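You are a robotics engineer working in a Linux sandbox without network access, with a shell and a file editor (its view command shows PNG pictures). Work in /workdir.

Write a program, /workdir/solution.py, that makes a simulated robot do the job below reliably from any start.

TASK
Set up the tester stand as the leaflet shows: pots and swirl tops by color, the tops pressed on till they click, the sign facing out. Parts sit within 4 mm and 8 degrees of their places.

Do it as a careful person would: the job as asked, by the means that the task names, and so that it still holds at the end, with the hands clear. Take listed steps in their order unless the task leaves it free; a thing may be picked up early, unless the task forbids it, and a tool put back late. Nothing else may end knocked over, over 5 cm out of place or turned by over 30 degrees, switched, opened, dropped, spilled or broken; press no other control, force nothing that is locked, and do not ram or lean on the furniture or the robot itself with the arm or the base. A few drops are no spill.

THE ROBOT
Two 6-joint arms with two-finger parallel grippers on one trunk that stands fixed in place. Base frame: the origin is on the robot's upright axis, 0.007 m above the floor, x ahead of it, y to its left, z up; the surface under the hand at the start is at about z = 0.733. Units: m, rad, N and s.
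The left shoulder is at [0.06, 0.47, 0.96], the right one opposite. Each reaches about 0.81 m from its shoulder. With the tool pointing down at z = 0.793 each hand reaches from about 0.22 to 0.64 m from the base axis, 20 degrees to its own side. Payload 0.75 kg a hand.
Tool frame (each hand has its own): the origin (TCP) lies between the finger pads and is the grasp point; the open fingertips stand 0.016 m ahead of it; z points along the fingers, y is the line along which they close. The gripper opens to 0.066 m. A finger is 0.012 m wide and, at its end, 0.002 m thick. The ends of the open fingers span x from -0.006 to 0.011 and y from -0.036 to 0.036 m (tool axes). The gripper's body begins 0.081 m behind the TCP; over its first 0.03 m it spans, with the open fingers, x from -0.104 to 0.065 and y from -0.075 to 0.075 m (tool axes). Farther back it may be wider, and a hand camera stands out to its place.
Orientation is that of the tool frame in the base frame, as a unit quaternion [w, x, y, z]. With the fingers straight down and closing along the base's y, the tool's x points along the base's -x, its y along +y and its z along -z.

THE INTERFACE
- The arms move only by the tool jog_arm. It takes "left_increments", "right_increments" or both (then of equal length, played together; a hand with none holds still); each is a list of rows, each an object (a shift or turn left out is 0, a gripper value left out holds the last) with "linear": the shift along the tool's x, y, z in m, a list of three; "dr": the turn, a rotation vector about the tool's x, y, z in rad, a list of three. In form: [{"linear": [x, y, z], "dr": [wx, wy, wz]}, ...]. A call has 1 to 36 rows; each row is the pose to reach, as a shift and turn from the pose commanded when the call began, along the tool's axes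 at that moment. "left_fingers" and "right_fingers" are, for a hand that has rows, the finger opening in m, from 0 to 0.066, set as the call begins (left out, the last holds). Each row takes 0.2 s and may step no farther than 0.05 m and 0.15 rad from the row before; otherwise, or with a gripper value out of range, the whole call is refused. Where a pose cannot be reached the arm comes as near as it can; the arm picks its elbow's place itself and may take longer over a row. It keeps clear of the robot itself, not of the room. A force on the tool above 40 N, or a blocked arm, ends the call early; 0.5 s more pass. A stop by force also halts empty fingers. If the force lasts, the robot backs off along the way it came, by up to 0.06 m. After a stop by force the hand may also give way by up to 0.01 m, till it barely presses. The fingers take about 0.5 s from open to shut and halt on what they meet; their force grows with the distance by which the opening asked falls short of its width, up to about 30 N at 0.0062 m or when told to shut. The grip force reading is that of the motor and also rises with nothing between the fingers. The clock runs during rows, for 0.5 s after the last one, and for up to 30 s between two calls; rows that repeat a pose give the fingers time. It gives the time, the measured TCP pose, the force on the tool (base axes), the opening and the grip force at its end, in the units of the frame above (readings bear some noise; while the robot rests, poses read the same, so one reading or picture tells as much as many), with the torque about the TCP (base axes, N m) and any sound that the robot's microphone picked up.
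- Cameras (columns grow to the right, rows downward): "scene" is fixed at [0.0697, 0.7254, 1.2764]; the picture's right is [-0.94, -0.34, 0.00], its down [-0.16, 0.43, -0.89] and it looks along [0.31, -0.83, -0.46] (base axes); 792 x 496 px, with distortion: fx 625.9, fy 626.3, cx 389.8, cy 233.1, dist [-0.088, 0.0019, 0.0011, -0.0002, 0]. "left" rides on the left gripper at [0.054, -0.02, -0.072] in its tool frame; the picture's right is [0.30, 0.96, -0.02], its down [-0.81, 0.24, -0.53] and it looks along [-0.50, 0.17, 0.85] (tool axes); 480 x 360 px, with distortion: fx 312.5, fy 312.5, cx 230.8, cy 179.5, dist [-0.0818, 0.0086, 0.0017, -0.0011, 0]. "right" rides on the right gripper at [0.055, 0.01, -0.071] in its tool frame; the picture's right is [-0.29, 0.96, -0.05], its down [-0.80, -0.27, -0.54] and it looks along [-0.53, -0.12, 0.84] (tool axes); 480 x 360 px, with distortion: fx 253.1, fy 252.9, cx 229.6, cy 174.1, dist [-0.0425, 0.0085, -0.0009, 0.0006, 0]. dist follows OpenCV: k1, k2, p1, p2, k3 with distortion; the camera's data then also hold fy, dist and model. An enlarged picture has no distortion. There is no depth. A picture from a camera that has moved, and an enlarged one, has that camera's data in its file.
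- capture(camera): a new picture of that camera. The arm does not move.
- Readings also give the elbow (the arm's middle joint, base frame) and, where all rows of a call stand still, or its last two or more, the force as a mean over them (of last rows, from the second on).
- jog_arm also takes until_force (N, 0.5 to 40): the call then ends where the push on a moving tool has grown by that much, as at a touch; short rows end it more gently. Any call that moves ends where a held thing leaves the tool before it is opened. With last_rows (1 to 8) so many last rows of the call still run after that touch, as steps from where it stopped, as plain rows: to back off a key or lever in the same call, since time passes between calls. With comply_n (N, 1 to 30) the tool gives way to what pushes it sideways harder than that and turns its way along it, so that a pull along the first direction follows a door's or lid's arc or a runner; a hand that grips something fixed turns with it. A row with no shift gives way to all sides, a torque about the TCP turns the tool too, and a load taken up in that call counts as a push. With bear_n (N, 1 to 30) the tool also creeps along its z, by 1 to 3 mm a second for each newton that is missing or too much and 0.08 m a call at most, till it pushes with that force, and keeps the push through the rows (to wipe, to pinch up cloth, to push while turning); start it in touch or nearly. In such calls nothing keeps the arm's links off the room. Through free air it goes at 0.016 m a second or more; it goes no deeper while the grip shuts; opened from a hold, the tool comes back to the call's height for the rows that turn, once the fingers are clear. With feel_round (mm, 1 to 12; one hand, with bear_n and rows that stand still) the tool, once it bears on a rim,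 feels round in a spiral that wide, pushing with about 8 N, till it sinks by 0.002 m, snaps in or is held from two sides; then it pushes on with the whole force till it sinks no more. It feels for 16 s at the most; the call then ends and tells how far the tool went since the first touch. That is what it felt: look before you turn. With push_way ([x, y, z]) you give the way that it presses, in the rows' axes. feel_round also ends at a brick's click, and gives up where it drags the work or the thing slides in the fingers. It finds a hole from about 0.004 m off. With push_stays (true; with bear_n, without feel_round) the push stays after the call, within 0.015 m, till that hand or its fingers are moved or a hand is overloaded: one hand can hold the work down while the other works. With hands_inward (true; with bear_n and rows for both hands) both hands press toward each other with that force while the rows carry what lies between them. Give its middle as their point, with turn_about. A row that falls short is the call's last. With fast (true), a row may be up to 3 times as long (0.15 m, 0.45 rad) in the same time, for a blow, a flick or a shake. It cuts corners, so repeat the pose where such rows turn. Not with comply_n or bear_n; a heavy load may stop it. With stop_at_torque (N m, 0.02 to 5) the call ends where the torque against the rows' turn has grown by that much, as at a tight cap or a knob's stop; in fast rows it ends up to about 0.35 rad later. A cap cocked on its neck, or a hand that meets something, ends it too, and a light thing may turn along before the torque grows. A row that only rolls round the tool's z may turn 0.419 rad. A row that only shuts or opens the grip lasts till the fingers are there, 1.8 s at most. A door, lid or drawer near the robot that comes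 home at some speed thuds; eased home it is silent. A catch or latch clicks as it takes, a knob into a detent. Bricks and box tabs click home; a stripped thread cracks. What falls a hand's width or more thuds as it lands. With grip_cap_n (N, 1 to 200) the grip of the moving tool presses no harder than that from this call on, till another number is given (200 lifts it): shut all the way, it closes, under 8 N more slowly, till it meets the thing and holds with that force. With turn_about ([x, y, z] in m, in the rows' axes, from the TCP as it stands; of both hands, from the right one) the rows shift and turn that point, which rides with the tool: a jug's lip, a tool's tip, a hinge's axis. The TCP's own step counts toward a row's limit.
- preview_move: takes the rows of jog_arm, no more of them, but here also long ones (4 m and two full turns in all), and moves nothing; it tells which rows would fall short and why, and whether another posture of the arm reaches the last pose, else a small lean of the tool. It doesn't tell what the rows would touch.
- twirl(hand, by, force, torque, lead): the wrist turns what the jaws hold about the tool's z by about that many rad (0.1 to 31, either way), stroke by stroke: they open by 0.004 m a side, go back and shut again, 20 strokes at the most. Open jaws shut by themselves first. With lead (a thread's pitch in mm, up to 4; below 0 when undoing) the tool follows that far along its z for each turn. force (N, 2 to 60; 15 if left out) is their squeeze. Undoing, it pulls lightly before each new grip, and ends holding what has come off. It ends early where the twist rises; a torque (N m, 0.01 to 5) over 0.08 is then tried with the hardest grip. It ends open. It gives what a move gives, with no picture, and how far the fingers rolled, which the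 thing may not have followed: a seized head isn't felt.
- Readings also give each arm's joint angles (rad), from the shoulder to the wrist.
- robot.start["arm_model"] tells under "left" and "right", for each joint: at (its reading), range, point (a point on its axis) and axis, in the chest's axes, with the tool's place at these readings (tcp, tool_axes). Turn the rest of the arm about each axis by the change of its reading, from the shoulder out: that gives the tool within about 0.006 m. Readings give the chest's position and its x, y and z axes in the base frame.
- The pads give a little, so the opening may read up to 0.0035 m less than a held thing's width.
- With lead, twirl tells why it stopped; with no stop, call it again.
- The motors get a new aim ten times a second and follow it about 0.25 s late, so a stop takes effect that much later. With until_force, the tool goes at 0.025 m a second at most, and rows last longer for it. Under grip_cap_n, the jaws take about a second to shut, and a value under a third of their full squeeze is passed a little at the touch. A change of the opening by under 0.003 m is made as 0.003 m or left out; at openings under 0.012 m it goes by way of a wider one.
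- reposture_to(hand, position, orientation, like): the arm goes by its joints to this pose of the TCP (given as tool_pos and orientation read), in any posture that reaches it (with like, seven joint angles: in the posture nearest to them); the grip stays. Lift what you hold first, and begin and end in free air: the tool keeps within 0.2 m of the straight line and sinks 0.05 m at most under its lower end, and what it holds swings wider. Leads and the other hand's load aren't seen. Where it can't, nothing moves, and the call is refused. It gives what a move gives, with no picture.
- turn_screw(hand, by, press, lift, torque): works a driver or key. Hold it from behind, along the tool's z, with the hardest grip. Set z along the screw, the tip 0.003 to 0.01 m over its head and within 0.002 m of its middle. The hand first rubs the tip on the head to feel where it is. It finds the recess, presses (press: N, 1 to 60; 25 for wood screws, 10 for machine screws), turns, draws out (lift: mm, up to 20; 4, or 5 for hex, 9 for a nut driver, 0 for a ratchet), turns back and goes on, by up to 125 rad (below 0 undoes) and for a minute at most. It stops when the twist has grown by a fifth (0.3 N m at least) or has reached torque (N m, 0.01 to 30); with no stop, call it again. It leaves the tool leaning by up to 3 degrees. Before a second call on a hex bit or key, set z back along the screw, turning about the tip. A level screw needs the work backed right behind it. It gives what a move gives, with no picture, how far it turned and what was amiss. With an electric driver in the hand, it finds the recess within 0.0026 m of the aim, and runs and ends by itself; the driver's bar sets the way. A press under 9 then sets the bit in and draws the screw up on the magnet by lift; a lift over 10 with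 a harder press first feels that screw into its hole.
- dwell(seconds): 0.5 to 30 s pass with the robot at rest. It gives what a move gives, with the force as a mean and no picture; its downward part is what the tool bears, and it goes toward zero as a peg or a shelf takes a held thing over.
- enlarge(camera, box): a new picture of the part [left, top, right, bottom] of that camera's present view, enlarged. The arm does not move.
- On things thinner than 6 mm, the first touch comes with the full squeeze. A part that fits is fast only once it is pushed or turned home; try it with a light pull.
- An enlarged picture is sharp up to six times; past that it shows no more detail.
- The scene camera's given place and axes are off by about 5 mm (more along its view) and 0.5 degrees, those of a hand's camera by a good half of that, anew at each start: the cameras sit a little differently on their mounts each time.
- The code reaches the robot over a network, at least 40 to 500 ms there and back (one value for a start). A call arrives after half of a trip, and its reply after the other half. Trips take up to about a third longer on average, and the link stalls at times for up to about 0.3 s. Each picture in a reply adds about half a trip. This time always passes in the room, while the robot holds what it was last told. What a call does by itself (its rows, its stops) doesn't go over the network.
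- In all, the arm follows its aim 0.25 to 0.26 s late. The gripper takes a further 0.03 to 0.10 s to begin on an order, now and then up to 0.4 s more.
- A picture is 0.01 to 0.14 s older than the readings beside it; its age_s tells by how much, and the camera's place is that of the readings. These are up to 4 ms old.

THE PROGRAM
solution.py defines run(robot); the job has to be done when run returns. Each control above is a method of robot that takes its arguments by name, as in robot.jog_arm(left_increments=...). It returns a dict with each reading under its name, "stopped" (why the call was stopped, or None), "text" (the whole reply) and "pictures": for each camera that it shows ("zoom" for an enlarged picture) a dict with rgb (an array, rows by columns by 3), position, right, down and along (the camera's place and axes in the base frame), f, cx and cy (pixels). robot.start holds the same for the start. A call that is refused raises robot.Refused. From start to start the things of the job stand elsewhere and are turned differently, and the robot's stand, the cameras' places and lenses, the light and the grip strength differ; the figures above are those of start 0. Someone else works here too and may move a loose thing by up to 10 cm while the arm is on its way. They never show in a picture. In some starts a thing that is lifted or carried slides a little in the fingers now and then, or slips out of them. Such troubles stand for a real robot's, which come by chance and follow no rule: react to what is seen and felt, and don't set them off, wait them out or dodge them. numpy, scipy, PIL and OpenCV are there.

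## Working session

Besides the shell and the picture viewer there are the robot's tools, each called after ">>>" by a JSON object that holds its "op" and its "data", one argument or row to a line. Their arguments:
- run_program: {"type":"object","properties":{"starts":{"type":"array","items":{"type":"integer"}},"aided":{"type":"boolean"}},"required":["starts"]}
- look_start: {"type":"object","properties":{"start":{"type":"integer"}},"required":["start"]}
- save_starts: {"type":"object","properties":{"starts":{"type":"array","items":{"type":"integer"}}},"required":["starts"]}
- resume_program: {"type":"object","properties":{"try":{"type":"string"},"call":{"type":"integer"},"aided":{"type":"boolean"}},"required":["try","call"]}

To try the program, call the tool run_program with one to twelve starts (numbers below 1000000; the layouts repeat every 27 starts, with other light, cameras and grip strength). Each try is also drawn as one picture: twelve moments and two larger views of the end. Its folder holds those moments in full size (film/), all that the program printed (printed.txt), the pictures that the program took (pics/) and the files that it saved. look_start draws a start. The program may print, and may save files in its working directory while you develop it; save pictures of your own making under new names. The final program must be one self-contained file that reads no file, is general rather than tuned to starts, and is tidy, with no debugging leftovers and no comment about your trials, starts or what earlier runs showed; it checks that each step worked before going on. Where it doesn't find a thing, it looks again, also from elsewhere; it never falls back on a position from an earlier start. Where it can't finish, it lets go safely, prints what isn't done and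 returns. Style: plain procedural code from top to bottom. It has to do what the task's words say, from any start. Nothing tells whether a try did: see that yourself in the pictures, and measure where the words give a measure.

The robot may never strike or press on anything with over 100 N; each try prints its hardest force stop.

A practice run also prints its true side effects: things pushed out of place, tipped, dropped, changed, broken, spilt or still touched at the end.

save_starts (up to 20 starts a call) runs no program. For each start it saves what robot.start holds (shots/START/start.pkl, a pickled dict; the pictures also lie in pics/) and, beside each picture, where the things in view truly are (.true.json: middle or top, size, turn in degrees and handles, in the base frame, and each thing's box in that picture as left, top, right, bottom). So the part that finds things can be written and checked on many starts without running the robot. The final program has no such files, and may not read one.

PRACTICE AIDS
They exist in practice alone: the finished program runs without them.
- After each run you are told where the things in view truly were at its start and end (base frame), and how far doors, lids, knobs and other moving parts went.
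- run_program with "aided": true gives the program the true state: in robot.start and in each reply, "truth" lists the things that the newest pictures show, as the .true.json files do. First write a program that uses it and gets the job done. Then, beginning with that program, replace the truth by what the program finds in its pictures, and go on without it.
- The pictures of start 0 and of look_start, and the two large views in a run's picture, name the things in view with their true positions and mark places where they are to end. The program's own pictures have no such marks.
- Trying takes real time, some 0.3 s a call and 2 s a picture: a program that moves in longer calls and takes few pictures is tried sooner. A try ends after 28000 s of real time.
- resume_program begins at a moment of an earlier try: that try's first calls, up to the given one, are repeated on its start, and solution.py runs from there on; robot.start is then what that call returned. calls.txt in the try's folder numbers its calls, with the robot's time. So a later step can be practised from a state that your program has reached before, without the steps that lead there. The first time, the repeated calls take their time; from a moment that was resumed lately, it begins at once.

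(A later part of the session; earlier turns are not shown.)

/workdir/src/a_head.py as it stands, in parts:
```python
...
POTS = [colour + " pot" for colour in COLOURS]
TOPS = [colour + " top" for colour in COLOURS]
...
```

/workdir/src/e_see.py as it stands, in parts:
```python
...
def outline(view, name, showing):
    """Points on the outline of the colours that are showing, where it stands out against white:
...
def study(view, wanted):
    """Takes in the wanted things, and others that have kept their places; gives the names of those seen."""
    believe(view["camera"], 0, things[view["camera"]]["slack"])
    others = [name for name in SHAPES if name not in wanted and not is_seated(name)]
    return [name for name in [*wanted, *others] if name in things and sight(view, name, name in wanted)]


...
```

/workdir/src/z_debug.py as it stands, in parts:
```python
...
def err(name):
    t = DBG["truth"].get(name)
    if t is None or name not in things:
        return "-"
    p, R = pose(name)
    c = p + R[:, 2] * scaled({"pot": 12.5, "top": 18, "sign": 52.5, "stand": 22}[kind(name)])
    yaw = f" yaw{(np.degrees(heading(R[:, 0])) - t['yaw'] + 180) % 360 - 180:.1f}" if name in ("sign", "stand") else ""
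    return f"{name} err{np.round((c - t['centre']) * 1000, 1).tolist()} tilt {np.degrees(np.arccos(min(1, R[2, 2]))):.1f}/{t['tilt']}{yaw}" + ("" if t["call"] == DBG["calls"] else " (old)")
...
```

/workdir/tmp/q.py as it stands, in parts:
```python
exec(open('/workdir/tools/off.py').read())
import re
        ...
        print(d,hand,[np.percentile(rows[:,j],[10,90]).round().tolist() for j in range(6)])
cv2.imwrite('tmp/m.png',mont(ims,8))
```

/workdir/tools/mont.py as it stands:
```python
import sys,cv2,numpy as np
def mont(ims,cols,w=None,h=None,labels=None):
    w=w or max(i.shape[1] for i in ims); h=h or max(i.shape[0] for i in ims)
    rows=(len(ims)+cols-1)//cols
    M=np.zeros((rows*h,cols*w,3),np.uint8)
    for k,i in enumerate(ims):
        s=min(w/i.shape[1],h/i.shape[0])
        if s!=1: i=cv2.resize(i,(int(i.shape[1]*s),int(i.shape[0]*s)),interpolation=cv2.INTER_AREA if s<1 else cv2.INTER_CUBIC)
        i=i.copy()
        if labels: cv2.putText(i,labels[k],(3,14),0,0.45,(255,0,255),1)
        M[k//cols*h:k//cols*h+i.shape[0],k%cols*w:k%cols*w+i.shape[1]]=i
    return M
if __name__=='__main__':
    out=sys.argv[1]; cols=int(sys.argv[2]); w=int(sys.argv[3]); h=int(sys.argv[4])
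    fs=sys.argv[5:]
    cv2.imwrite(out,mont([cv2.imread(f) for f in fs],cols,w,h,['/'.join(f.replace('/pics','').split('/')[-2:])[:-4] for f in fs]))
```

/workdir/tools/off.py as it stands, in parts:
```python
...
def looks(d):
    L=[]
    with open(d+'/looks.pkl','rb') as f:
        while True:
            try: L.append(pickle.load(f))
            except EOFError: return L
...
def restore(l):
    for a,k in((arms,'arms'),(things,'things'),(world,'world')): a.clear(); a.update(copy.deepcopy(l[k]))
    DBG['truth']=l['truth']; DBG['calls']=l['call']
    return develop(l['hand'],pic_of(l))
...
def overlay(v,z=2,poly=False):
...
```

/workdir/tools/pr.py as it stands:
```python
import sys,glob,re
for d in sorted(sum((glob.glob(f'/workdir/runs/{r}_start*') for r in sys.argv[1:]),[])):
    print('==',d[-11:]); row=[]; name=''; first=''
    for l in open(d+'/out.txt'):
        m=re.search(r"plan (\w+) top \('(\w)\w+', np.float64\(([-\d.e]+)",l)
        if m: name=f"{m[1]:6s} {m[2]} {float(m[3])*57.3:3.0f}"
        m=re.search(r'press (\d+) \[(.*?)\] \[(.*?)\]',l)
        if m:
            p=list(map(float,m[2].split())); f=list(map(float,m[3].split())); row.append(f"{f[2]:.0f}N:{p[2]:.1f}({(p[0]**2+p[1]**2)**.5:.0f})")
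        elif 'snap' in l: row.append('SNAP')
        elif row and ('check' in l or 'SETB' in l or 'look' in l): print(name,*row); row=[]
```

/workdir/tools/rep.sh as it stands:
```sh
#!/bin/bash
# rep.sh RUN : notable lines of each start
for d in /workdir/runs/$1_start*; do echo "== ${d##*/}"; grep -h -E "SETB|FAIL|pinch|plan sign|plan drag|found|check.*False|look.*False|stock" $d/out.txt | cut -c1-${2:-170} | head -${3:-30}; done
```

```bash
cd /workdir && tools/rep.sh 019 200 40; python3 tools/pr.py 019
```

```text
== 019_start1
[46 #28] stock [0.739] [0.983] stand err[-2.3, 5.1, -2.0] tilt 0.0/0 yaw0.1 sign err[1.4, 5.9, -2.8] tilt 0.4/0 yaw0.5 []
[239 #163] servo FAILED 6 [  0.2   0.4 -78.4] turn [ 1.1 -0.6 -0.4] F [-0.4  1.  -0.7]
[245 #167] look red pot err[14.8, 39.5, 73.6] tilt 1.3/90 False 0.25 chi-1; ['stand']
[245 #167] SETBACK red pot the red pot is not where it was
[255 #171] found red pot err[-1.5, 3.2, -2.0] tilt 88.5/90
[354 #244] servo FAILED 12 [  1.7   0.7 -67.2] turn [ 0.  -1.2  0. ] F [0.  1.6 1.1]
[390 #272] servo FAILED 12 [  1.7   2.9 -92.3] turn [ 4.3 -3.4 -1.5] F [-1.2 -1.3  0.1]
[394 #276] servo FAILED 4 [   0.7   -0.5 -129.5] turn [ 1.2 -1.  -0.5] F [ 1.5  0.5 -1.3]
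[399 #279] SETBACK yellow top the yellow top did not go home
[417 #295] servo FAILED 12 [2.2 1.3 2.9] turn [ 0.2 -0.2  0.2] F [ 0.5 -0.5  1.1]
[431 #308] SETBACK yellow top the yellow top did not go home
[438 #312] SETBACK yellow top the yellow top or the stand has shifted
[452 #322] servo FAILED 6 [  0.4  -0.4 -65. ] turn [-0.9  1.7  0.2] F [-3.5 -1.8  0.5]
[457 #326] look yellow top err[-37.8, -111.8, 70.7] tilt 1.9/124 False -0.00 chi-1; []
[457 #326] SETBACK yellow top the yellow top is not where it was
[475 #342] servo FAILED 12 [ 1.5  3.  -0.8] turn [-0.4  0.5  0.2] F [-5.1 -3.3  1.1]
[499 #364] servo FAILED 12 [1.7 0.6 1.6] turn [ 0.8 -0.   0.1] F [-1.8 -2.2  1.3]
[514 #377] SETBACK blue top the blue top did not go home
[522 #381] SETBACK blue top the blue top or the stand has shifted
[541 #397] servo FAILED 12 [1.7 2.2 1.3] turn [ 0.5 -0.5  0.1] F [-4.7 -4.9  3. ]
[555 #410] SETBACK blue top the blue top did not go home
[562 #414] look blue top err[12.9, 13.1, -3.9] tilt 0.4/86 False 0.72 chi-1; []
[568 #420] servo FAILED 6 [ -1.2  -2.3 -56. ] turn [-0.9  1.2  0.2] F [-3.1 -1.7  1.3]
[573 #424] look blue top err[101.0, 17.1, 61.9] tilt 1.5/123 False 0.15 chi-1; []
[573 #424] SETBACK blue top the blue top is not where it was
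[652 #480] found yellow top err[-1.6, 8.0, 9.9] tilt 60.9/123
[670 #495] look yellow top err[-5.0, 11.4, 8.4] tilt 72.8/123 False 0.92 chi-1; []
[670 #495] SETBACK yellow top the yellow top is not where it was
[680 #501] found yellow top err[-9.6, 10.1, -7.4] tilt 150.4/123
[700 #515] servo FAILED 12 [4.5 3.5 1.5] turn [-0.7  0.8 -0.5] F [-2.7 -4.2  1.4]
[720 #528] servo FAILED 12 [ -2.5  -2.6 -24.6] turn [-1.7  1.7 -0.4] F [ 4.1  4.4 -1.5]
[720 #528] SETBACK yellow top the fingers did not get round the yellow top
[739 #544] servo FAILED 12 [4.2 3.4 0.9] turn [-0.5  0.3 -0.5] F [-4.3 -5.5  0.6]
[752 #557] servo FAILED 12 [-0.7 -0.9 -7.9] turn [-0.7  0.6  0.1] F [1.  0.9 0.5]
[752 #557] SETBACK yellow top the fingers did not get round the yellow top
[765 #561] SETBACK yellow top the yellow top has been moved
[775 #567] found blue top err[2.3, -4.0, -5.6] tilt 175.8/123
[783 #569] look blue top err[2.3, -4.0, -5.6] tilt 175.8/123 False 0.92 chi-1; []
[783 #569] SETBACK blue top the blue top is not where it was
[797 #575] found blue top err[1.6, -5.2, -7.0] tilt 170.5/123
== 019_start2
[44 #28] stock [0.748] [1.015] stand err[1.8, -2.9, 0.0] tilt 0.0/0 yaw-0.5 sign err[1.4, -4.2, -1.1] tilt 0.3/0 yaw0.5 []
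[84 #54] check False red pot err[1.9, -3.5, -0.5] tilt 0.4/0 True 0.97 off[ 0.2 -0.  -0. ];
[112 #77] servo FAILED 4 [-1.5 -0.7 -1.5] turn [ 0.1 -0.4 -0.3] F [ 8.4  9.2 -2.7]
[213 #158] look stand err[1.9, -3.0, -0.4] tilt 0.0/0 yaw-0.6 False 0.96 chi-1; red top err[2.8, -4.3, -1.8] tilt 0.8/0 True 0.93 chi1; []
[213 #158] SETBACK red top the stand is not where it was
[228 #165] found stand err[1.7, -3.2, -0.4] tilt 0.0/0 yaw-0.6
[237 #168] look stand err[1.7, -3.2, -0.4] tilt 0.0/0 yaw-0.6 False 0.94 chi-1; red top err[2.8, -4.3, -1.5] tilt 0.4/1 True 0.93 chi0; []
[237 #168] SETBACK red top the stand is not where it was
[251 #175] found stand err[1.8, -3.3, -0.4] tilt 0.0/0 yaw-0.6
[260 #178] look stand err[1.8, -3.3, -0.4] tilt 0.0/0 yaw-0.6 False 0.96 chi-1; red top err[2.8, -4.2, -1.9] tilt 1.0/2 True 0.93 chi1; []
[260 #178] SETBACK red top the stand is not where it was
[302 #205] found stand err[1.8, -3.1, -0.4] tilt 0.0/0 yaw-0.6
[340 #233] look stand err[1.9, -3.2, -0.7] tilt 0.0/0 yaw-0.6 False 0.96 chi-1; red top err[2.9, -4.2, -1.8] tilt 1.0/0 True 0.92 chi1; []
[340 #233] SETBACK red top the stand is not where it was
[355 #240] found stand err[2.0, -3.5, -0.7] tilt 0.0/0 yaw-0.6
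[444 #306] servo FAILED 12 [ 0.  -0.8 -0.5] turn [-0.2 -0.2 -0.1] F [-2.3  3.6  0.4]
[536 #378] look stand err[1.7, -3.1, -0.6] tilt 0.0/0 yaw-0.5 False 0.87 chi-1; red top err[2.9, -4.4, -1.9] tilt 0.3/1 True 0.93 chi0; ['sign']
[536 #378] SETBACK red top the stand is not where it was
[551 #385] found stand err[1.8, -3.4, -0.6] tilt 0.0/0 yaw-0.6
[560 #388] look stand err[1.8, -3.4, -0.6] tilt 0.0/0 yaw-0.6 False 0.87 chi-1; red top err[3.3, -5.4, -1.9] tilt 0.5/0 True 0.93 chi0; ['sign']
[560 #388] SETBACK red top the stand is not where it was
[602 #415] found stand err[1.7, -3.2, -0.6] tilt 0.0/0 yaw-0.6
[613 #418] look stand err[1.7, -3.2, -0.6] tilt 0.0/0 yaw-0.6 False 0.88 chi-1; red top err[3.3, -4.6, -1.6] tilt 0.1/1 True 0.93 chi0; ['sign']
[613 #418] SETBACK red top the stand is not where it was
[627 #425] found stand err[1.8, -3.3, -0.7] tilt 0.0/0 yaw-0.6
[661 #449] look stand err[1.8, -3.3, -0.6] tilt 0.0/0 yaw-0.6 False 0.88 chi-1; red top err[3.2, -4.4, -1.3] tilt 0.5/0 True 0.92 chi1; ['sign']
[661 #449] SETBACK red top the stand is not where it was
[676 #456] found stand err[1.8, -3.2, -0.6] tilt 0.0/0 yaw-0.6
[684 #459] look stand err[1.8, -3.2, -0.6] tilt 0.0/0 yaw-0.6 False 0.88 chi-1; red top err[2.3, -5.0, -2.0] tilt 0.3/1 True 0.92 chi0; ['sign']
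[684 #459] SETBACK red top the stand is not where it was
[727 #486] found stand err[1.6, -3.1, -0.6] tilt 0.0/0 yaw-0.5
[737 #489] look stand err[1.6, -3.1, -0.6] tilt 0.0/0 yaw-0.5 False 0.85 chi-1; red top err[2.3, -5.4, -1.9] tilt 2.6/2 True 0.91 chi20; ['sign']
[737 #489] SETBACK red top the stand is not where it was
== 019_start3
[51 #28] stock [0.733] [1.061] stand err[0.2, 1.8, -1.5] tilt 0.0/0 yaw0.2 sign err[1.5, 3.1, -3.5] tilt 0.6/1 yaw1.0 []
[135 #76] servo FAILED 12 [ 0.1  1.5 -1.5] turn [ 0.4 -0.1  0.1] F [ 5.9  2.8 -1.7]
[430 #272] servo FAILED 4 [-1.3 -1.6 -2.1] turn [-0.2  0.3 -0. ] F [0.7 1.9 9.4]
[481 #306] servo FAILED 4 [-1.4  1.3 -3.2] turn [ 0.3  0.3 -0.1] F [ 1.  -0.7  7.6]
[492 #313] plan sign 16 [('right', 42, 18, 0), ('left', -42, -50, 3)] take 12.4 rest 11.0
[539 #336] pinch on sign [True, True] [41.822 -0.539 94.198] -16.28459604203518 sign err[0.6, 1.0, -2.4] tilt 31.8/32 yaw0.7
[544 #337] plan sign 0 [('right', 42, 18, 0), ('left', -42, -50, 3)] take 0.0 rest 11.0
[581 #353] pinch on sign [True, True] [-41.61   -0.34   85.625] -48.334644945459175 sign err[1.3, 0.5, -0.5] tilt 54.3/54 yaw0.0
[586 #354] plan sign 0 [('left', -42, -50, 3)] take 0.0 rest 3.6
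[619 #371] servo FAILED 12 [-0.6 -0.  -1.8] turn [ 0.   0.1 -0. ] F [ 3.7 -7.2 -1.8]
[639 #382] check True red top err[0.3, 1.8, -1.3] tilt 0.2/0 False 0.00 off[-0.3  0.3 -0.2]; orange top err[0.6, 1.6, -1.2] tilt 0.0/0 True 0.87 off[-0.  -0.1 -0.1]; yellow top err[0.1, 2.2, -1.3] til
== 019_start5
[48 #28] stock [0.731] [0.955] stand err[1.1, -1.3, -0.1] tilt 0.0/0 yaw0.0 sign err[0.4, -2.4, -1.7] tilt 1.2/1 yaw0.2 []
[254 #172] SETBACK blue top the blue top did not go home
[261 #176] look stand err[1.4, -1.0, 0.5] tilt 0.0/0 yaw-0.0 False 0.50 chi-1; blue top err[1.7, -1.8, -17.8] tilt 9.2/8 True 0.74 chi39; []
[261 #176] SETBACK blue top the stand is not where it was
[277 #183] found stand err[1.0, -1.0, 0.5] tilt 0.0/0 yaw0.1
[287 #186] look stand err[1.0, -1.0, 0.5] tilt 0.0/0 yaw0.1 False 0.37 chi-1; blue top err[-0.7, 0.6, -17.0] tilt 0.2/2 False 0.64 chi-1; []
[287 #186] SETBACK blue top the stand is not where it was
[303 #193] found stand err[1.0, -0.9, 0.5] tilt 0.0/0 yaw0.1
[319 #202] servo FAILED 6 [-1.4  1.1 -2.7] turn [ 0.2  0.5 -0.2] F [ 2.3 -0.8  7.2]
[324 #206] look blue top err[-1.5, -1.1, -20.4] tilt 0.0/0 False 0.84 chi-1; []
[324 #206] SETBACK blue top the blue top is not where it was
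[468 #309] found blue top err[4.5, 4.6, -28.4] tilt 107.2/0
[468 #309] SETBACK blue top there is no way to bring the blue top to its place
[471 #311] SETBACK blue top there is no way to bring the blue top to its place
[474 #313] SETBACK blue top there is no way to bring the blue top to its place
[474 #313] SETBACK blue top there is no way to bring the blue top to its place
[474 #313] SETBACK blue top there is no way to bring the blue top to its place
[474 #313] SETBACK blue top there is no way to bring the blue top to its place
== 019_start6
[50 #28] stock [0.743] [1.08] stand err[-1.0, -0.5, -1.5] tilt 0.0/0 yaw-0.0 sign err[-0.4, -0.7, -2.5] tilt 0.6/1 yaw0.4 []
[248 #161] look stand err[-0.8, -0.1, -1.8] tilt 0.0/0 yaw-0.0 False 0.96 chi-1; red top err[0.2, -0.2, -2.7] tilt 1.3/0 True 0.94 chi0; []
[248 #161] SETBACK red top the stand is not where it was
[265 #168] found stand err[-0.6, 0.1, -1.8] tilt 0.0/0 yaw-0.1
[275 #171] look stand err[-0.6, 0.1, -1.8] tilt 0.0/0 yaw-0.1 False 0.96 chi-1; red top err[-0.1, -1.0, -2.2] tilt 0.7/1 True 0.94 chi0; []
[275 #171] SETBACK red top the stand is not where it was
[292 #178] found stand err[-0.8, -0.2, -1.8] tilt 0.0/0 yaw-0.1
[302 #181] look stand err[-0.8, -0.2, -1.8] tilt 0.0/0 yaw-0.1 False 0.96 chi-1; red top err[-0.4, -1.3, -2.2] tilt 0.5/1 True 0.94 chi0; []
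[302 #181] SETBACK red top the stand is not where it was
[352 #208] found stand err[-0.8, -0.2, -1.7] tilt 0.0/0 yaw-0.1
[418 #244] check False red top err[-1.0, -0.2, -1.2] tilt 0.1/0 True 0.92 off[ 0.2 -0.1 -0.2];
[565 #338] look stand err[-0.9, -0.0, -1.2] tilt 0.0/0 yaw0.0 True 0.95 chi0; blue top err[-1.6, 0.2, -1.2] tilt 0.4/1 False 0.89 chi-1; []
[584 #352] plan sign 14 [('right', 0, 18, 3)] take 8.1 rest 0.5
[606 #363] SETBACK sign the fingers have no good hold on the sign
[611 #366] plan sign 14 [('right', 0, 18, 3)] take 8.2 rest 0.5
[651 #389] pinch on sign [True, True] [ 0.134 -0.902 90.293] 18.557832822471806 sign err[-0.3, -0.7, -2.4] tilt 33.2/33 yaw0.2
[656 #390] plan sign 0 [('right', 0, 18, 3)] take 0.0 rest 0.5
[686 #408] check True red top err[-1.3, 0.1, -0.7] tilt 0.2/0 False 0.00 off[ 0.3  0.  -0.3]; orange top err[-0.5, -0.1, -0.5] tilt 0.1/0 False 0.97 off[ 0.1  0.5 -0.1]; yellow top err[-1.4, -0.4, -0.
[689 #410] check True red top err[-1.4, 0.1, -0.8] tilt 0.3/0 True 0.92 off[ 0.4  0.  -0.4]; orange top err[-0.5, -0.0, -0.5] tilt 0.1/0 False 0.89 off[ 0.1  0.5 -0.1]; blue top err[-1.4, 0.1, -0.5] t
[698 #413] check True orange top err[-0.6, -0.0, -0.5] tilt 0.1/0 False 0.00 off[ 0.1  0.5 -0.1]; blue top err[-1.5, 0.2, -0.5] tilt 0.1/0 False 0.93 off[ 0.6 -0.  -0.1];
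== 019_start8
[45 #28] stock [0.743] [0.995] stand err[-2.7, 1.2, -1.3] tilt 0.0/0 yaw0.0 sign err[-2.1, 1.2, -2.8] tilt 0.4/0 yaw0.0 []
[89 #52] look yellow pot err[-53.2, 76.9, -0.9] tilt 0.0/0 False 0.01 chi-1; []
[89 #52] SETBACK yellow pot the yellow pot is not where it was
[98 #58] found yellow pot err[-4.0, 1.7, -1.0] tilt 0.0/0
[174 #119] plan drag (np.float64(0.7205475568687195), 'left', array([-0.05 ,  0.043,  0.036]), array([[-0.951,  0.034,  0.309],
[185 #129] servo FAILED 3 [-3.8 -3.9  0.7] turn [-0.4 -0.3 -0.5] F [ 9.9 -4.7 -0.6]
[188 #132] servo FAILED 3 [-5.2 -6.3  0.7] turn [-0.2 -0.1 -0.8] F [ 8.4 -1.4 -0.4]
[190 #135] servo FAILED 3 [-1.5 -3.7  0.7] turn [-0.4 -0.4 -0.5] F [ 5.5  2.9 -0.2]
[195 #139] servo FAILED 3 [3.9 2.2 0.6] turn [-0.  -0.4  0.3] F [-2.4  2.   1.2]
[209 #147] found stand err[-2.4, 1.7, -0.8] tilt 0.0/0 yaw0.5
[264 #186] look stand err[-2.9, 1.5, -0.6] tilt 0.0/0 yaw0.5 False 0.95 chi-1; blue top err[-2.5, 1.1, -1.1] tilt 1.0/0 True 0.92 chi1; []
[264 #186] SETBACK blue top the stand is not where it was
[280 #193] found stand err[-3.2, 1.4, -0.6] tilt 0.0/0 yaw0.5
[289 #196] look stand err[-3.2, 1.4, -0.6] tilt 0.0/0 yaw0.5 False 0.95 chi-1; blue top err[-2.6, 1.3, -1.3] tilt 0.9/1 True 0.92 chi1; []
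[289 #196] SETBACK blue top the stand is not where it was
[333 #223] found stand err[-3.1, 1.6, -0.6] tilt 0.0/0 yaw0.5
[345 #226] look stand err[-3.0, 1.6, -0.6] tilt 0.0/0 yaw0.5 False 0.95 chi-1; blue top err[-2.4, 1.1, -1.4] tilt 0.8/2 True 0.91 chi0; ['sign']
[345 #226] SETBACK blue top the stand is not where it was
[360 #233] found stand err[-3.0, 1.3, -0.6] tilt 0.0/0 yaw0.5
[407 #262] look stand err[-3.0, 1.3, -0.6] tilt 0.0/0 yaw0.5 False 0.95 chi-1; blue top err[-2.8, 1.4, -1.8] tilt 1.1/0 True 0.91 chi0; []
[407 #262] SETBACK blue top the stand is not where it was
[422 #269] found stand err[-3.1, 1.3, -0.6] tilt 0.0/0 yaw0.5
[541 #357] servo FAILED 4 [-1.1  1.2 -2.3] turn [0.3 0.4 0.1] F [ 2.1 -1.4  7.3]
[553 #369] SETBACK orange top the orange top did not go home
[575 #387] SETBACK orange top the orange top did not go home
[582 #391] look stand err[-2.0, 0.7, -0.5] tilt 0.0/0 yaw0.3 True 0.76 chi3; orange top err[-3.5, 1.7, -18.8] tilt 0.1/2 False 0.65 chi-1; []
[597 #404] SETBACK orange top the orange top did not go home
[621 #417] check True orange pot err[-190.4, -338.5, 25.1] tilt 0.2/0 False 0.47 off[ 0.  -0.6  0.2];
[624 #419] check True orange pot err[-190.6, -338.4, 25.1] tilt 0.2/0 False 0.51 off[ 0.  -0.6  0.2];
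[632 #422] check True orange pot err[-190.6, -338.3, 25.1] tilt 0.2/0 False 0.54 off[ 0.  -0.6  0.1];
[634 #424] check True orange pot err[-190.5, -338.2, 25.1] tilt 0.2/0 False 0.53 off[ 0.  -0.6  0.1];
[634 #424] SETBACK orange top the orange pot is not seen to sit right
[694 #457] found orange pot err[-2.8, 1.5, 14.7] tilt 72.3/0
[717 #460] look orange pot err[-2.8, 1.5, 14.7] tilt 72.3/0 False 0.79 chi-1; []
[717 #460] SETBACK orange pot the orange pot is not where it was
[728 #466] found orange pot err[3.4, -2.8, 5.7] tilt 78.4/0
[736 #468] look orange pot err[3.4, -2.8, 5.7] tilt 78.4/0 False 0.65 chi-1; []
[736 #468] SETBACK orange pot the orange pot is not where it was
[782 #495] found orange pot err[-1.8, 2.5, 14.3] tilt 75.9/0
[804 #498] look orange pot err[-1.8, 2.5, 14.3] tilt 75.9/0 False 0.80 chi-1; []
== /019_start1
green  l  10 10N:-0.3(1) 17N:-0.6(0) 20N:-0.6(1) SNAP 22N:-1.9(1)
yellow r  36 0N:121.2(21) 1N:111.9(25) -2N:94.2(32)
yellow r  28 5N:1.6(15) 7N:0.9(15) 10N:-0.5(15) 13N:-1.0(15) 13N:-3.0(16) 14N:-9.5(19) 23N:-10.1(19) 21N:-13.3(21) 25N:-13.5(21) 26N:-13.5(21) 28N:-13.6(21) 35N:-13.8(21)
blue   r  28 4N:2.5(17) 5N:2.2(19) 8N:1.6(19) 7N:0.7(21) 11N:0.1(21) 12N:-1.5(22) 16N:-2.9(23) 13N:-15.0(30) 26N:-15.1(29) 30N:-15.5(29) 24N:-16.3(30) 28N:-19.7(31)
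blue   r  20 2N:2.6(16) 2N:1.7(16) 3N:0.6(15) 5N:0.0(14) 10N:-0.7(13) 12N:-1.0(14) 14N:-1.7(14) 13N:-5.5(17) 21N:-6.4(16) 23N:-7.2(16) 18N:-8.2(17) 24N:-20.3(25)
orange l  20 12N:-0.2(0) SNAP 16N:-1.4(0)
red    l   0 15N:1.8(0) SNAP 17N:0.8(0)
== /019_start2
orange r  45 13N:-0.4(1) 13N:-0.5(1) 17N:-0.6(1) 18N:-0.8(1) 21N:-0.9(1) 22N:-0.9(1) SNAP 22N:-1.7(1)
yellow l  10 13N:0.1(1) SNAP 15N:-1.1(1)
green  r  20 13N:-0.0(1) SNAP 15N:-1.1(1)
blue   l   0 14N:-0.5(1) SNAP 18N:-1.2(0)
== /019_start3
blue   r  36 14N:0.1(2) SNAP 15N:-0.7(2)
green  l  45 11N:-0.1(2) SNAP 15N:-1.1(1)
yellow r  28 11N:-0.2(2) 15N:-0.3(2) 17N:-0.4(2) 19N:-0.6(2) SNAP 19N:-1.4(1)
orange r  10 10N:0.8(0) SNAP 16N:-0.5(0)
red    l  28 13N:4.3(1) 14N:-0.4(3) SNAP 16N:-1.7(2)
== /019_start5
blue   l  36 13N:-0.3(2) 15N:-0.3(2) 17N:-0.4(2) 19N:-0.6(2) 18N:-1.8(4) 21N:-8.7(6) 28N:-8.9(6) 29N:-10.3(6) 32N:-13.7(8)
green  r  10 12N:-0.2(1) SNAP 17N:-1.4(1)
yellow r  10 13N:0.3(2) 17N:0.0(1) SNAP 18N:-1.0(1)
orange r   0 SNAP 10N:-0.9(0)
red    r  20 8N:-0.2(2) SNAP 12N:-1.4(1)
== /019_start6
red    l  45 11N:-0.4(2) 15N:-0.7(2) SNAP 16N:-1.2(1)
orange r  20 10N:0.1(1) 15N:-0.2(1) SNAP 18N:-1.1(0)
yellow l  20 13N:-0.0(1) 14N:-0.1(1) SNAP 19N:-1.3(1)
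green  r  10 SNAP 10N:0.0(0)
blue   l   0 16N:-0.1(1) 17N:-0.3(1) 21N:-0.5(1) SNAP 21N:-1.1(1)
== /019_start8
green  r  36 11N:0.2(1) 15N:-0.0(1) SNAP 17N:-1.0(1)
yellow r  20 13N:0.4(1) 17N:0.3(1) 20N:0.5(1) 20N:0.4(1) SNAP 24N:-0.6(1)
orange l  20 13N:4.3(1) 14N:3.8(1) 15N:2.3(1) 18N:1.8(1) 23N:0.9(2) 26N:0.7(3) 27N:0.7(3) 28N:0.4(3) 29N:0.1(3) 29N:-0.7(2) 27N:-13.5(2) 37N:-16.5(2)
orange l  20 5N:-10.1(5) 12N:-16.9(5) 22N:-17.0(4) 22N:-17.2(4) 25N:-17.2(4) 25N:-17.3(4) 25N:-17.3(4) 28N:-17.4(4) 31N:-17.4(4) 35N:-17.6(4)
orange l  20 5N:-10.5(6) 14N:-17.0(5) 21N:-17.3(5) 22N:-17.2(5) 22N:-17.3(5) 26N:-17.3(5) 27N:-17.4(5) 32N:-17.4(5) 32N:-17.5(5) 37N:-17.7(5)
```

```bash
cd /workdir && cat tmp/exp.py; cat runs/020_start8/printed.txt | cut -c1-400 | head -40; ls runs/019_start1; head -c 1500 runs/019_start1/calls.txt
```

```text
def run(robot):
    set_up(robot); recover(); park('left')
    h='right'
    for y,lean,az in [(-.45,0,0),(-.3,0,0),(-.15,0,0),(0,0,0),(0,0,1.57),(0,0,3.1),(0,.6,0),(0,-.6,3.1),(.08,0,1.2),(-.15,.6,0),(-.3,.6,0)]:
        p0,R0,_,_=forward(h,arms[h]['command']); R=leaning(az,lean)
        xs=np.arange(.30,.08,-.01)+.214*abs(np.sin(lean))
        rows=[{"linear":(R0.T@(np.array([x,y,.76])-R@PINCH-p0)+PINCH).tolist(),"dr":rotvec(R0.T@R).tolist()} for x in xs]
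        log(y,lean,az,robot.preview_move(right_increments=rows)['text'][:330])
    R=leaning(0,.6)
    travel(h,np.array([.42,0,.86]),R)
    global log_play
    log_play=lambda hand,reply: log(reply['text'],reply.keys())
    move(h,np.array([.28,0,.83]),R); log(tool(h)[0])
    move(h,np.array([.42,0,.86]),R); log(tool(h)[0])
calls.txt
film
film.png
looks.pkl
moves.txt
out.txt
pics
printed.txt
solution.py
1 0.9 s reposture_to
2 1.8 s reposture_to
3 4.4 s jog_arm
4 7.7 s jog_arm
5 7.9 s capture
6 10.5 s jog_arm
7 10.7 s capture
8 13.5 s jog_arm
9 13.7 s capture
10 16.4 s jog_arm
11 16.6 s capture
12 19.4 s jog_arm
13 19.6 s capture
14 23.6 s jog_arm
15 23.8 s capture
16 28.0 s jog_arm
17 30.1 s jog_arm
18 30.3 s capture
19 32.9 s jog_arm
20 33.0 s capture
21 35.8 s jog_arm
22 36.0 s capture
23 38.8 s jog_arm
24 39.0 s capture
25 42.0 s jog_arm
26 42.1 s capture
27 46.3 s jog_arm
28 46.5 s capture
29 60.1 s jog_arm
30 63.6 s jog_arm
31 63.8 s capture
32 65.0 s jog_arm
33 66.1 s jog_arm
34 66.2 s capture
35 67.5 s jog_arm
36 68.6 s jog_arm
37 70.1 s jog_arm
38 71.9 s jog_arm
39 72.1 s capture
40 75.8 s jog_arm
41 75.9 s capture
42 77.3 s jog_arm
43 78.2 s jog_arm
44 79.5 s jog_arm
45 81.0 s jog_arm
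46 81.8 s jog_arm
47 83.1 s jog_arm
48 84.8 s jog_arm
49 87.0 s jog_arm
50 87.2 s capture
51 90.1 s jog_arm
52 90.3 s capture
53 91.8 s jog_arm
54 92.9 s jog_arm
55 93.0 s capture
56 94.3 s jog_arm
57 95.2 s jog_arm
58 96.7 s jog_arm
59 98.6 s jog_arm
60 98.8 s capture
61 101.5 s jog_arm
62 101.6 s capture
63 103.0 s jog_arm
64 103.9 s jog_arm
65 104.7 s jog_arm
66 105.7 s jog_arm
67 106.8 s jog_arm
68 107.9 s jog_arm
69 109.0 s jog_arm
70 109.8 s jog_arm
71 110.7 s jog_arm
72 111.6 s jog_arm
73 112.7 s jog_arm
74 113.5 s jog_arm
75 114.6 s jog_arm
76 116.1 s jog_arm
77 118.4 s jog_arm
78 118.5 s capture
79 123.1 s jog_arm
80 126.8 s jog_arm
81 126.9 s capture
82 128.4 s jog_arm
83 129
```

```bash
cd /workdir && cut -c1-700 runs/020_start8/out.txt | head -90
```

```text
[5 #3] -0.45 0 0 right hand would fall short: row 9, 10, 11, 12, 13, 14, 15, 16, 17, 18, 19, 20, 21, 22 (row 9: the arm would meet the robot's body; short by 0.012 m and 0.0 rad; no clear posture reaches the last pose from here)
[5 #3] -0.3 0 0 right hand would fall short: row 12, 13, 14, 15, 16, 17, 18, 19, 20, 21, 22 (row 12: the arm would meet the robot's body; short by 0.013 m and 0.0 rad; no clear posture reaches the last pose from here)
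[5 #3] -0.15 0 0 right hand would fall short: row 12, 13, 14, 15, 16, 17, 18, 19, 20, 21, 22 (row 12: the arm would meet the robot's body; short by 0.013 m and 0.0 rad; no clear posture reaches the last pose from here)
[5 #3] 0 0 0 right hand would fall short: row 12, 13, 14, 15, 16, 17, 18, 19, 20, 21, 22 (row 12: the arm would meet the robot's body; short by 0.013 m and 0.0 rad; no clear posture reaches the last pose from here)
[5 #3] 0 0 1.57 right hand would fall short: row 8, 9, 10, 11, 12, 13, 14, 15, 16, 17, 18, 19, 20, 21, 22 (row 8: the arm would meet the robot's body; short by 0.009 m and 0.0 rad; no clear posture reaches the last pose from here)
[5 #3] 0 0 3.1 right hand would fall short: row 11, 12, 13, 14, 15, 16, 17, 18, 19, 20, 21, 22 (row 11: the arm would meet the robot's body; short by 0.012 m and 0.0 rad; no clear posture reaches the last pose from here)
[5 #3] 0 0.6 0 right hand would fall short: row 16, 17, 18, 19, 20, 21, 22 (row 16: the arm would meet the robot's body; short by 0.013 m and 0.0 rad; no clear posture reaches the last pose from here)
[5 #3] 0 -0.6 3.1 right hand would fall short: row 9, 10, 11, 12, 13, 14, 15, 16, 17, 18, 19, 20, 21, 22 (row 9: the arm would meet the robot's body; short by 0.009 m and 0.0 rad; no clear posture reaches the last pose from here)
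[5 #3] 0.08 0 1.2 right hand would fall short: row 1, 8, 9, 10, 11, 12, 13, 14, 15, 16, 17, 18, 19, 20, 21, 22 (row 1: joint 2 at its end (1 is at the shoulder); short by 0.004 m and 0.017 rad; no clear posture reaches the last pose from here)
[5 #3] -0.15 0.6 0 right hand would fall short: row 16, 17, 18, 19, 20, 21, 22 (row 16: the arm would meet the robot's body; short by 0.012 m and 0.0 rad; no clear posture reaches the last pose from here)
[5 #3] -0.3 0.6 0 right hand would fall short: row 16, 17, 18, 19, 20, 21, 22 (row 16: the arm would meet the robot's body; short by 0.013 m and 0.0 rad; no clear posture reaches the last pose from here)
[9 #4] t: 12.2
left_tool_pos: [0.3145, 0.4409, 1.0148]
left_orientation: [0.004, 0.001, 1.0, 0.001]
left_wrist_force: [2.9, -0.6, 0.6]
left_mean force: [2.64, -0.6, 1.02]
left_torque: [-0.02, 0.07, 0.07]
left_opening: 0.0659
left_grip_force: 0.1
left_joint angles: [0.115, -0.332, 0.0, 2.065, -0.002, 1.401, 0.113]
left_elbow: [0.0192, 0.475, 1.263]
right_tool_pos: [0.2744, 0.0007, 0.8422]
right_orientation: [0.294, 0.001, 0.956, 0.0]
right_wrist_force: [1.2, 3.9, -1.3]
right_mean force: [0.91, 4.28, -1.51]
right_torque: [-0.02, 0.02, 0.07]
right_opening: 0.0659
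right_grip_force: 0.1
right_joint angles: [1.358, 0.639, 0.0, 1.485, -0.709, 1.005, 1.745]
right_elbow: [0.108, -0.248, 1.1651]
right joints allow a turn about the tool's z of: [1.222, -4.712]
chest position: [-0.0, -0.0001, 0.96]
chest axes: [[1.0, 0.0, 0.0], [0.0, 1.0, 0.0], [0.0, 0.0, 1.0]] dict_keys(['stopped', 'text', 't', 'left_tool_pos', 'left_orientation', 'left_wrist_force', 'left_mean force', 'left_torque', 'left_opening', 'left_grip_force', 'left_joint angles', 'left_elbow', 'right_tool_pos', 'right_orientation', 'right_wrist_force', 'right_mean force', 'right_torque', 'right_opening', 'right_grip_force', 'right_joint angles', 'right_elbow', "right joints allow a turn about the tool's z of", 'chest position', 'chest axes', 'truth', 'pictures'])
[9 #4] [0.279 0.001 0.829]
[9 #4] t: 15.6
left_tool_pos: [0.3145, 0.4409, 1.0148]
left_orientation: [0.004, 0.001, 1.0, 0.001]
left_wrist_force: [2.2, -1.0, 1.7]
left_mean force: [2.55, -0.43, 1.0]
left_torque: [-0.03, 0.06, 0.07]
left_opening: 0.0659
left_grip_force: 0.0
left_joint angles: [0.115, -0.332, 0.0, 2.065, -0.002, 1.401, 0.113]
left_elbow: [0.0192, 0.475, 1.263]
right_tool_pos: [0.4148, -0.0011, 0.871]
right_orientation: [0.292, 0.001, 0.956, -0.003]
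right_wrist_force: [-2.2, -4.3, -0.6]
right_mean force: [-2.49, -4.1, 0.24]
right_torque: [0.03, -0.02, -0.02]
right_opening: 0.0659
right_grip_force: 0.1
right_joint angles: [1.093, 0.747, 0.0, 1.173, -0.623, 1.025, 1.372]
right_elbow: [0.174, -0.2499, 1.139]
right joints allow a turn about the tool's z of: [1.571, -4.363]
chest position: [-0.0, -0.0001, 0.96]
chest axes: [[1.0, 0.0, 0.0], [0.0, 1.0, 0.0], [0.0, 0.0, 1.0]] dict_keys(['stopped', 'text', 't', 'left_tool_pos', 'left_orientation', 'left_wrist_force', 'left_mean force', 'left_torque', 'left_opening', 'left_grip_force', 'left_joint angles', 'left_elbow', 'right_tool_pos', 'right_orientation', 'right_wrist_force', 'right_mean force', 'right_torque', 'right_opening', 'right_grip_force', 'right_joint angles', 'right_elbow', "right joints allow a turn about the tool's z of", 'chest position', 'chest axes', 'truth', 'pictures'])
[9 #4] [ 0.42  -0.001  0.857]
```

```bash
cd /workdir && awk '$1>=140 && $1<=166' runs/019_start1/moves.txt | cut -c1-170; grep -n "plan " runs/019_start1/out.txt | head -30 | cut -c1-160
```

```text
140 202.4 left [499.1 114.6 784.1] [ -1.  -6. -16.   1.   5.   3.] [-2.   2.3  0.3] 0.032 33.0 [-0.66  1.03  0.96 -0.07  1.01  0.42]
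141 203.5 left [499.8 114.6 782.8] [ -0. -26.  -7.  -2.   1.   0.] [ 3.1 -3.3 -0.2] 0.032 32.9 [-0.66  1.03  0.96 -0.07  1.    0.42]
142 205.0 left [499.1 114.3 782.4] [ -0. -23.  -8.   5.  -2.  -0.] [ 0.3  0.2 -0.8] 0.0428 0.0 [-0.66  1.03  0.96 -0.08  1.    0.42]
143 207.3 left [494.3 118.5 845.5] [  5. -33. -26.  -3.   4.  -5.] [ 0.1 -0.2 -1.7] 0.0428 0.0 [-0.66  0.92  0.94 -0.07  1.13  0.42]
145 212.8 left [ 310.9  440.3 1000.2] [  4. -18.   0.   1.   4.  -6.] [ 2.6 -0.2  1.6] 0.0428 0.0 [-0.12 -0.13  1.87  0.    1.4  -0.12]
146 220.3 right [ 681.3 -142.7  794.7] [  1.  -4. -31.   2.   5. -12.] [-3.7 -2.9  0.6] 0.0449 0.0 [ 0.61  1.26  0.68 -0.73  0.65 -2.06]
148 221.7 right [ 680.7 -142.   780.1] [ -0.  -8. -22.   2.  -4.  -6.] [-4.3 -3.8  2.2] 0.0449 0.1 [ 0.61  1.29  0.67 -0.74  0.63 -2.04]
149 222.6 right [ 681.6 -141.5  771.5] [ -0. -12. -16.  -1.  -7.  -1.] [-3.6 -2.6  1.7] 0.0449 0.1 [ 0.61  1.31  0.66 -0.75  0.63 -2.04]
151 224.0 right [ 681.  -141.6  758.9] [ -1. -10. -20.   3.  -7.  -3.] [-4.6 -3.   3.4] 0.0449 0.0 [ 0.61  1.34  0.65 -0.76  0.62 -2.02]
152 224.9 right [ 681.8 -141.   755.7] [  0. -10. -15.  -5. -10.   6.] [-4.9 -3.7  1.1] 0.0449 0.1 [ 0.61  1.35  0.64 -0.76  0.62 -2.02]
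153 226.4 right [ 682.3 -140.5  756.1] [  0. -24.  -8.   2.   1.  -5.] [2.4 1.7 1.8] 0.032 33.2 [ 0.61  1.35  0.64 -0.76  0.61 -2.02]
154 228.2 right [ 679.9 -141.6  791.7] [ -0. -40. -12.   1.   4.  -9.] [ 4.8  3.5 -2.7] 0.032 33.4 [ 0.61  1.27  0.67 -0.71  0.65 -2.08]
156 232.3 right [347.9   1.1 822. ] [ -5.  64. -14. -27. -50.  51.] [ 0.1 -0.1  1.5] 0.032 33.6 [ 1.3   1.04  1.03 -0.85  1.21 -1.2 ]
158 234.2 right [347.3  -3.8 828.6] [ -9.  26. -10. -18. -53.  56.] [-0.7  0.7 -1.9] 0.032 33.2 [ 1.3   1.03  1.02 -0.84  1.24 -1.24]
159 235.0 right [349.3  -3.8 833. ] [ -9.  30. -17. -16. -46.  48.] [-0.5 -0.3 -1.9] 0.032 33.2 [ 1.3   1.02  1.02 -0.84  1.25 -1.25]
160 235.9 right [350.6  -2.5 835. ] [ -8.  29. -11. -19. -49.  54.] [-0.9 -0.4 -1.9] 0.032 33.0 [ 1.3   1.02  1.01 -0.83  1.25 -1.26]
161 236.9 right [350.4  -1.4 835.8] [ -4.  33.  -0. -21. -51.  57.] [ 1.3  4.3 -1.8] 0.032 32.5 [ 1.3   1.02  1.01 -0.83  1.25 -1.26]
162 237.8 right [350.4  -1.6 834.8] [ -5.  39.   1. -22. -51.  62.] [ 0.9  4.7 -1.1] 0.032 33.3 [ 1.3   1.02  1.01 -0.83  1.24 -1.26]
163 238.6 right [350.3  -0.8 834.7] [ -5.  47.  -0. -25. -56.  67.] [-0.4  1.  -0.7] 0.032 33.5 [ 1.3   1.02  1.01 -0.83  1.24 -1.26]
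164 240.5 right [349.4  -4.2 860.1] [ -0.  21.   1. -16. -51.  54.] [-0.2  0.4 -2.4] 0.032 33.0 [ 1.3   0.98  1.   -0.82  1.29 -1.31]
165 242.2 right [348.7  -6.2 886.2] [  0.  13.  19. -17. -58.  62.] [ 1.5  1.2 -2.3] 0.0449 0.0 [ 1.3   0.94  0.98 -0.8   1.35 -1.37]
166 244.7 right [330.3   0.4 978.9] [  2. -23.  81.  -6. -82.  76.] [ 0.4 -0.1 -2.3] 0.0449 0.1 [ 1.33  0.87  0.79 -0.77  1.56 -1.54]
14:[46 #28] plan green pot ('left', np.float64(0.3490658503988659)) 1 [0.459 0.009 0.765] [0.154 0.148] 4.3015577352113334
24:[87 #50] plan yellow pot ('left', np.float64(0.17453292519943295)) 1 [0.479 0.062 0.765] [0.035 0.07 ] 4.105083770188133
34:[118 #78] plan blue pot ('right', np.float64(0.17453292519943295)) 1 [ 0.439 -0.045  0.765] [0.031 0.031] 4.061865955290215
44:[148 #100] plan orange pot ('right', np.float64(0.0)) 16 [ 0.35 -0.    0.74] [0.    0.042] 8.128269418929547
53:[172 #118] plan orange pot ('left', np.float64(0.17453292519943295)) 1 [0.5   0.115 0.765] [0.031 0.055] 4.085846290531998
63:[207 #144] plan red pot ('right', np.float64(-0.7853981633974483)) 16 [ 0.35 -0.    0.74] [18.796  1.271] 28.168728837513974
76:[255 #171] plan red pot ('left', np.float64(0.9599310885968813)) 1 [0.52  0.168 0.765] [1.052 1.46 ] 6.512093732908074
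86:[291 #194] plan green top ('left', np.float64(0.17453292519943295)) 1 [0.459 0.008 0.785] [0.065 0.581] 4.645710752939204
101:[334 #229] plan yellow top ('right', np.float64(0.4886921905584123)) 1 [0.479 0.061 0.785] [0.849 0.91 ] 5.759100924109468
107:[370 #258] plan yellow top ('right', np.float64(0.6283185307179586)) 1 [0.479 0.061 0.785] [0.    0.837] 4.837260302325148
115:[402 #281] plan yellow top ('right', np.float64(0.4886921905584123)) 1 [0.479 0.061 0.785] [0.    0.915] 4.914673224176692
132:[436 #310] plan yellow top ('right', np.float64(0.4886921905584123)) 1 [0.479 0.061 0.785] [0.    0.925] 4.924519913155588
139:[461 #328] plan blue top ('right', np.float64(0.4886921905584123)) 1 [ 0.438 -0.045  0.785] [0.71 0.32] 5.0299178163142235
161:[518 #379] plan blue top ('right', np.float64(0.4886921905584123)) 1 [ 0.439 -0.045  0.785] [0.    0.319] 4.319008433441537
164:[526 #383] plan blue top ('right', np.float64(0.3490658503988659)) 1 [ 0.439 -0.045  0.785] [0.    0.122] 4.122359059796639
185:[576 #426] plan orange top ('left', np.float64(0.3490658503988659)) 1 [0.5   0.115 0.785] [0.128 0.13 ] 4.258348248707025
198:[609 #450] plan red top ('left', np.float64(0.0)) 1 [0.52  0.168 0.786] [0.001 0.091] 4.092495408513469
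213:[652 #480] plan yellow top ('right', np.float64(1.5707963267948966)) 5 [0.327 0.049 0.757] [0.295 1.313] 12.065170846411124
220:[680 #501] plan yellow top ('right', np.float64(2.356194490192345)) 5 [0.327 0.049 0.757] [3.718 4.478] 18.646464745903362
226:[723 #530] plan yellow top ('right', np.float64(1.5707963267948966)) 5 [0.327 0.049 0.757] [3.776 1.314] 15.547132747410684
232:[756 #559] plan yellow top ('right', np.float64(-1.5707963267948966)) 17 [ 0.389 -0.141  0.757] [0.811 0.   ] 11.55249622916369
237:[775 #567] plan blue top ('right', np.float64(2.356194490192345)) 5 [0.327 0.049 0.757] [1.344 4.506] 16.13349987114436
242:[797 #575] plan blue top ('right', np.float64(2.356194490192345)) 5 [0.327 0.049 0.757] [0.997 4.502] 15.784282899116544
248:[826 #596] plan blue top ('right', np.float64(2.356194490192345)) 13 [ 0.386 -0.161  0.757] [0.   1.86] 12.093118410962592
255:[901 #637] plan blue top ('right', np.float64(0.9599310885968813)) 1 [ 0.438 -0.045  0.786] [0.654 1.602] 6.256002657068283
263:[932 #661] plan blue top ('right', np.float64(2.356194490192345)) 5 [0.327 0.049 0.757] [0.473 4.51 ] 15.271901556390453
266:[943 #665] plan yellow top ('right', np.float64(0.9599310885968813)) 44 [ 0.35 -0.    0.74] [3.191 1.008] 12.446878839588196
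273:[1019 #708] plan yellow top ('left', np.float64(0.17453292519943295)) 1 [0.479 0.061 0.786] [1000.       0.218] 1000.0
```

```bash
cd /workdir && cat > tools/lk2.py <<'E'
# lk2.py cols zoom run:call,call names(comma, or tops/pots) [-p]: re-run study offline with given wanted names
exec(open('/workdir/tools/off.py').read())
ims=[];lab=[]
A=[a for a in sys.argv[3:] if a!='-p']
for a,w in zip(A[::2],A[1::2]):
    d,cs=a.split(':'); L={l['call']:l for l in looks('runs/'+d.replace('_','_start'))}
    W=sum(([n.replace('_',' ')] if n not in('tops','pots') else TOPS if n=='tops' else POTS for n in w.split(',')),[])
    for c in cs.split(','):
        l=L[int(c)]; v=restore(l)
        N={n:len(outline(v,n,np.ones(6,bool))[0]) for n in W if n in things}
        seen=study(v,W); print(d,c,*[f"{err(n)} {n in seen} {v['notes'][n]['score']:.2f} n{N[n]}/{len(v['notes'][n].get('miss',[]))} chi{v['notes'][n].get('chi',-1):.0f};" for n in N],sep='\n   ')
        ims.append(overlay(v,float(sys.argv[2]),'-p' in sys.argv)); lab.append(d+' '+c)
cv2.imwrite('tmp/m.png',mont(ims,int(sys.argv[1]),labels=lab))
E
grep check runs/019_start6/out.txt | tail -5 | cut -c1-60; python3 tools/lk2.py 3 1.3 019_6:408,410,413 stand,tops 019_6:161 stand,red_pot,red_top 019_2:158 stand,red_pot,red_top 019_8:186 stand,blue_pot,blue_top
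```

```text
[584 #352] check True blue top err[-1.5, 0.2, -0.6] tilt 0.1
[686 #408] check True red top err[-1.3, 0.1, -0.7] tilt 0.2/
[689 #410] check True red top err[-1.4, 0.1, -0.8] tilt 0.3/
[698 #413] check True orange top err[-0.6, -0.0, -0.5] tilt 
[701 #415] check True orange top err[-0.7, -0.1, -0.6] tilt 
019_6
   408
   stand err[-0.9, -0.0, -1.1] tilt 0.0/0 yaw0.0 True 0.81 n104/104 chi1;
   red top err[-1.3, 0.1, -0.7] tilt 0.2/0 False 0.00 n0/0 chi-1;
   orange top err[-0.5, -0.1, -0.5] tilt 0.1/0 False 0.97 n4/0 chi-1;
   yellow top err[-1.4, -0.4, -0.5] tilt 0.1/0 True 0.87 n27/30 chi0;
   green top err[-0.5, -0.0, -0.4] tilt 0.1/0 True 0.89 n52/52 chi0;
   blue top err[-1.4, 0.1, -0.5] tilt 0.1/0 False 0.00 n0/0 chi-1;
019_6
   410
   stand err[-0.9, 0.0, -1.1] tilt 0.0/0 yaw0.0 True 0.84 n89/89 chi1;
   red top err[-1.4, 0.1, -0.8] tilt 0.3/0 True 0.92 n24/24 chi2;
   orange top err[-0.5, -0.0, -0.5] tilt 0.1/0 False 0.89 n6/0 chi-1;
   yellow top err[-1.4, -0.5, -0.6] tilt 0.1/0 True 0.90 n20/19 chi0;
   green top err[-0.5, 0.1, -0.4] tilt 0.1/0 True 0.89 n34/35 chi0;
   blue top err[-1.4, 0.1, -0.5] tilt 0.1/0 False 0.00 n0/0 chi-1;
019_6
   413
   stand err[-1.0, 0.0, -1.1] tilt 0.0/0 yaw0.0 True 0.89 n52/52 chi2;
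   red top err[-1.5, 0.1, -0.8] tilt 0.3/0 False 0.95 n11/0 chi-1;
   orange top err[-0.6, -0.0, -0.5] tilt 0.1/0 False 0.00 n0/0 chi-1;
   yellow top err[-1.5, -0.4, -0.5] tilt 0.1/0 False 0.00 n0/0 chi-1;
   green top err[-0.6, 0.0, -0.4] tilt 0.1/0 False 0.92 n10/0 chi-1;
   blue top err[-1.5, 0.2, -0.5] tilt 0.1/0 False 0.93 n12/0 chi-1;
019_6
   161
   stand err[-0.8, -0.1, -1.8] tilt 0.0/0 yaw-0.0 False 0.96 n13/0 chi-1;
   red pot err[-0.8, -0.4, -2.3] tilt 0.8/0 True 0.96 n86/81 chi5;
   red top err[0.2, -0.2, -2.6] tilt 1.3/0 True 0.94 n68/68 chi1;
019_2
   158
   stand err[1.9, -3.0, -0.5] tilt 0.0/0 yaw-0.6 False 0.96 n6/0 chi-1;
   red pot err[1.9, -4.0, -0.7] tilt 0.3/0 True 0.96 n76/75 chi1;
   red top err[2.8, -4.4, -1.8] tilt 0.8/0 True 0.93 n65/68 chi1;
019_8
   186
   stand err[-2.9, 1.5, -0.6] tilt 0.0/0 yaw0.5 False 0.95 n11/0 chi-1;
   blue pot err[-3.1, 1.2, -1.3] tilt 0.7/0 True 0.95 n84/77 chi4;
   blue top err[-2.5, 1.2, -1.1] tilt 0.9/0 True 0.92 n72/74 chi2;
```

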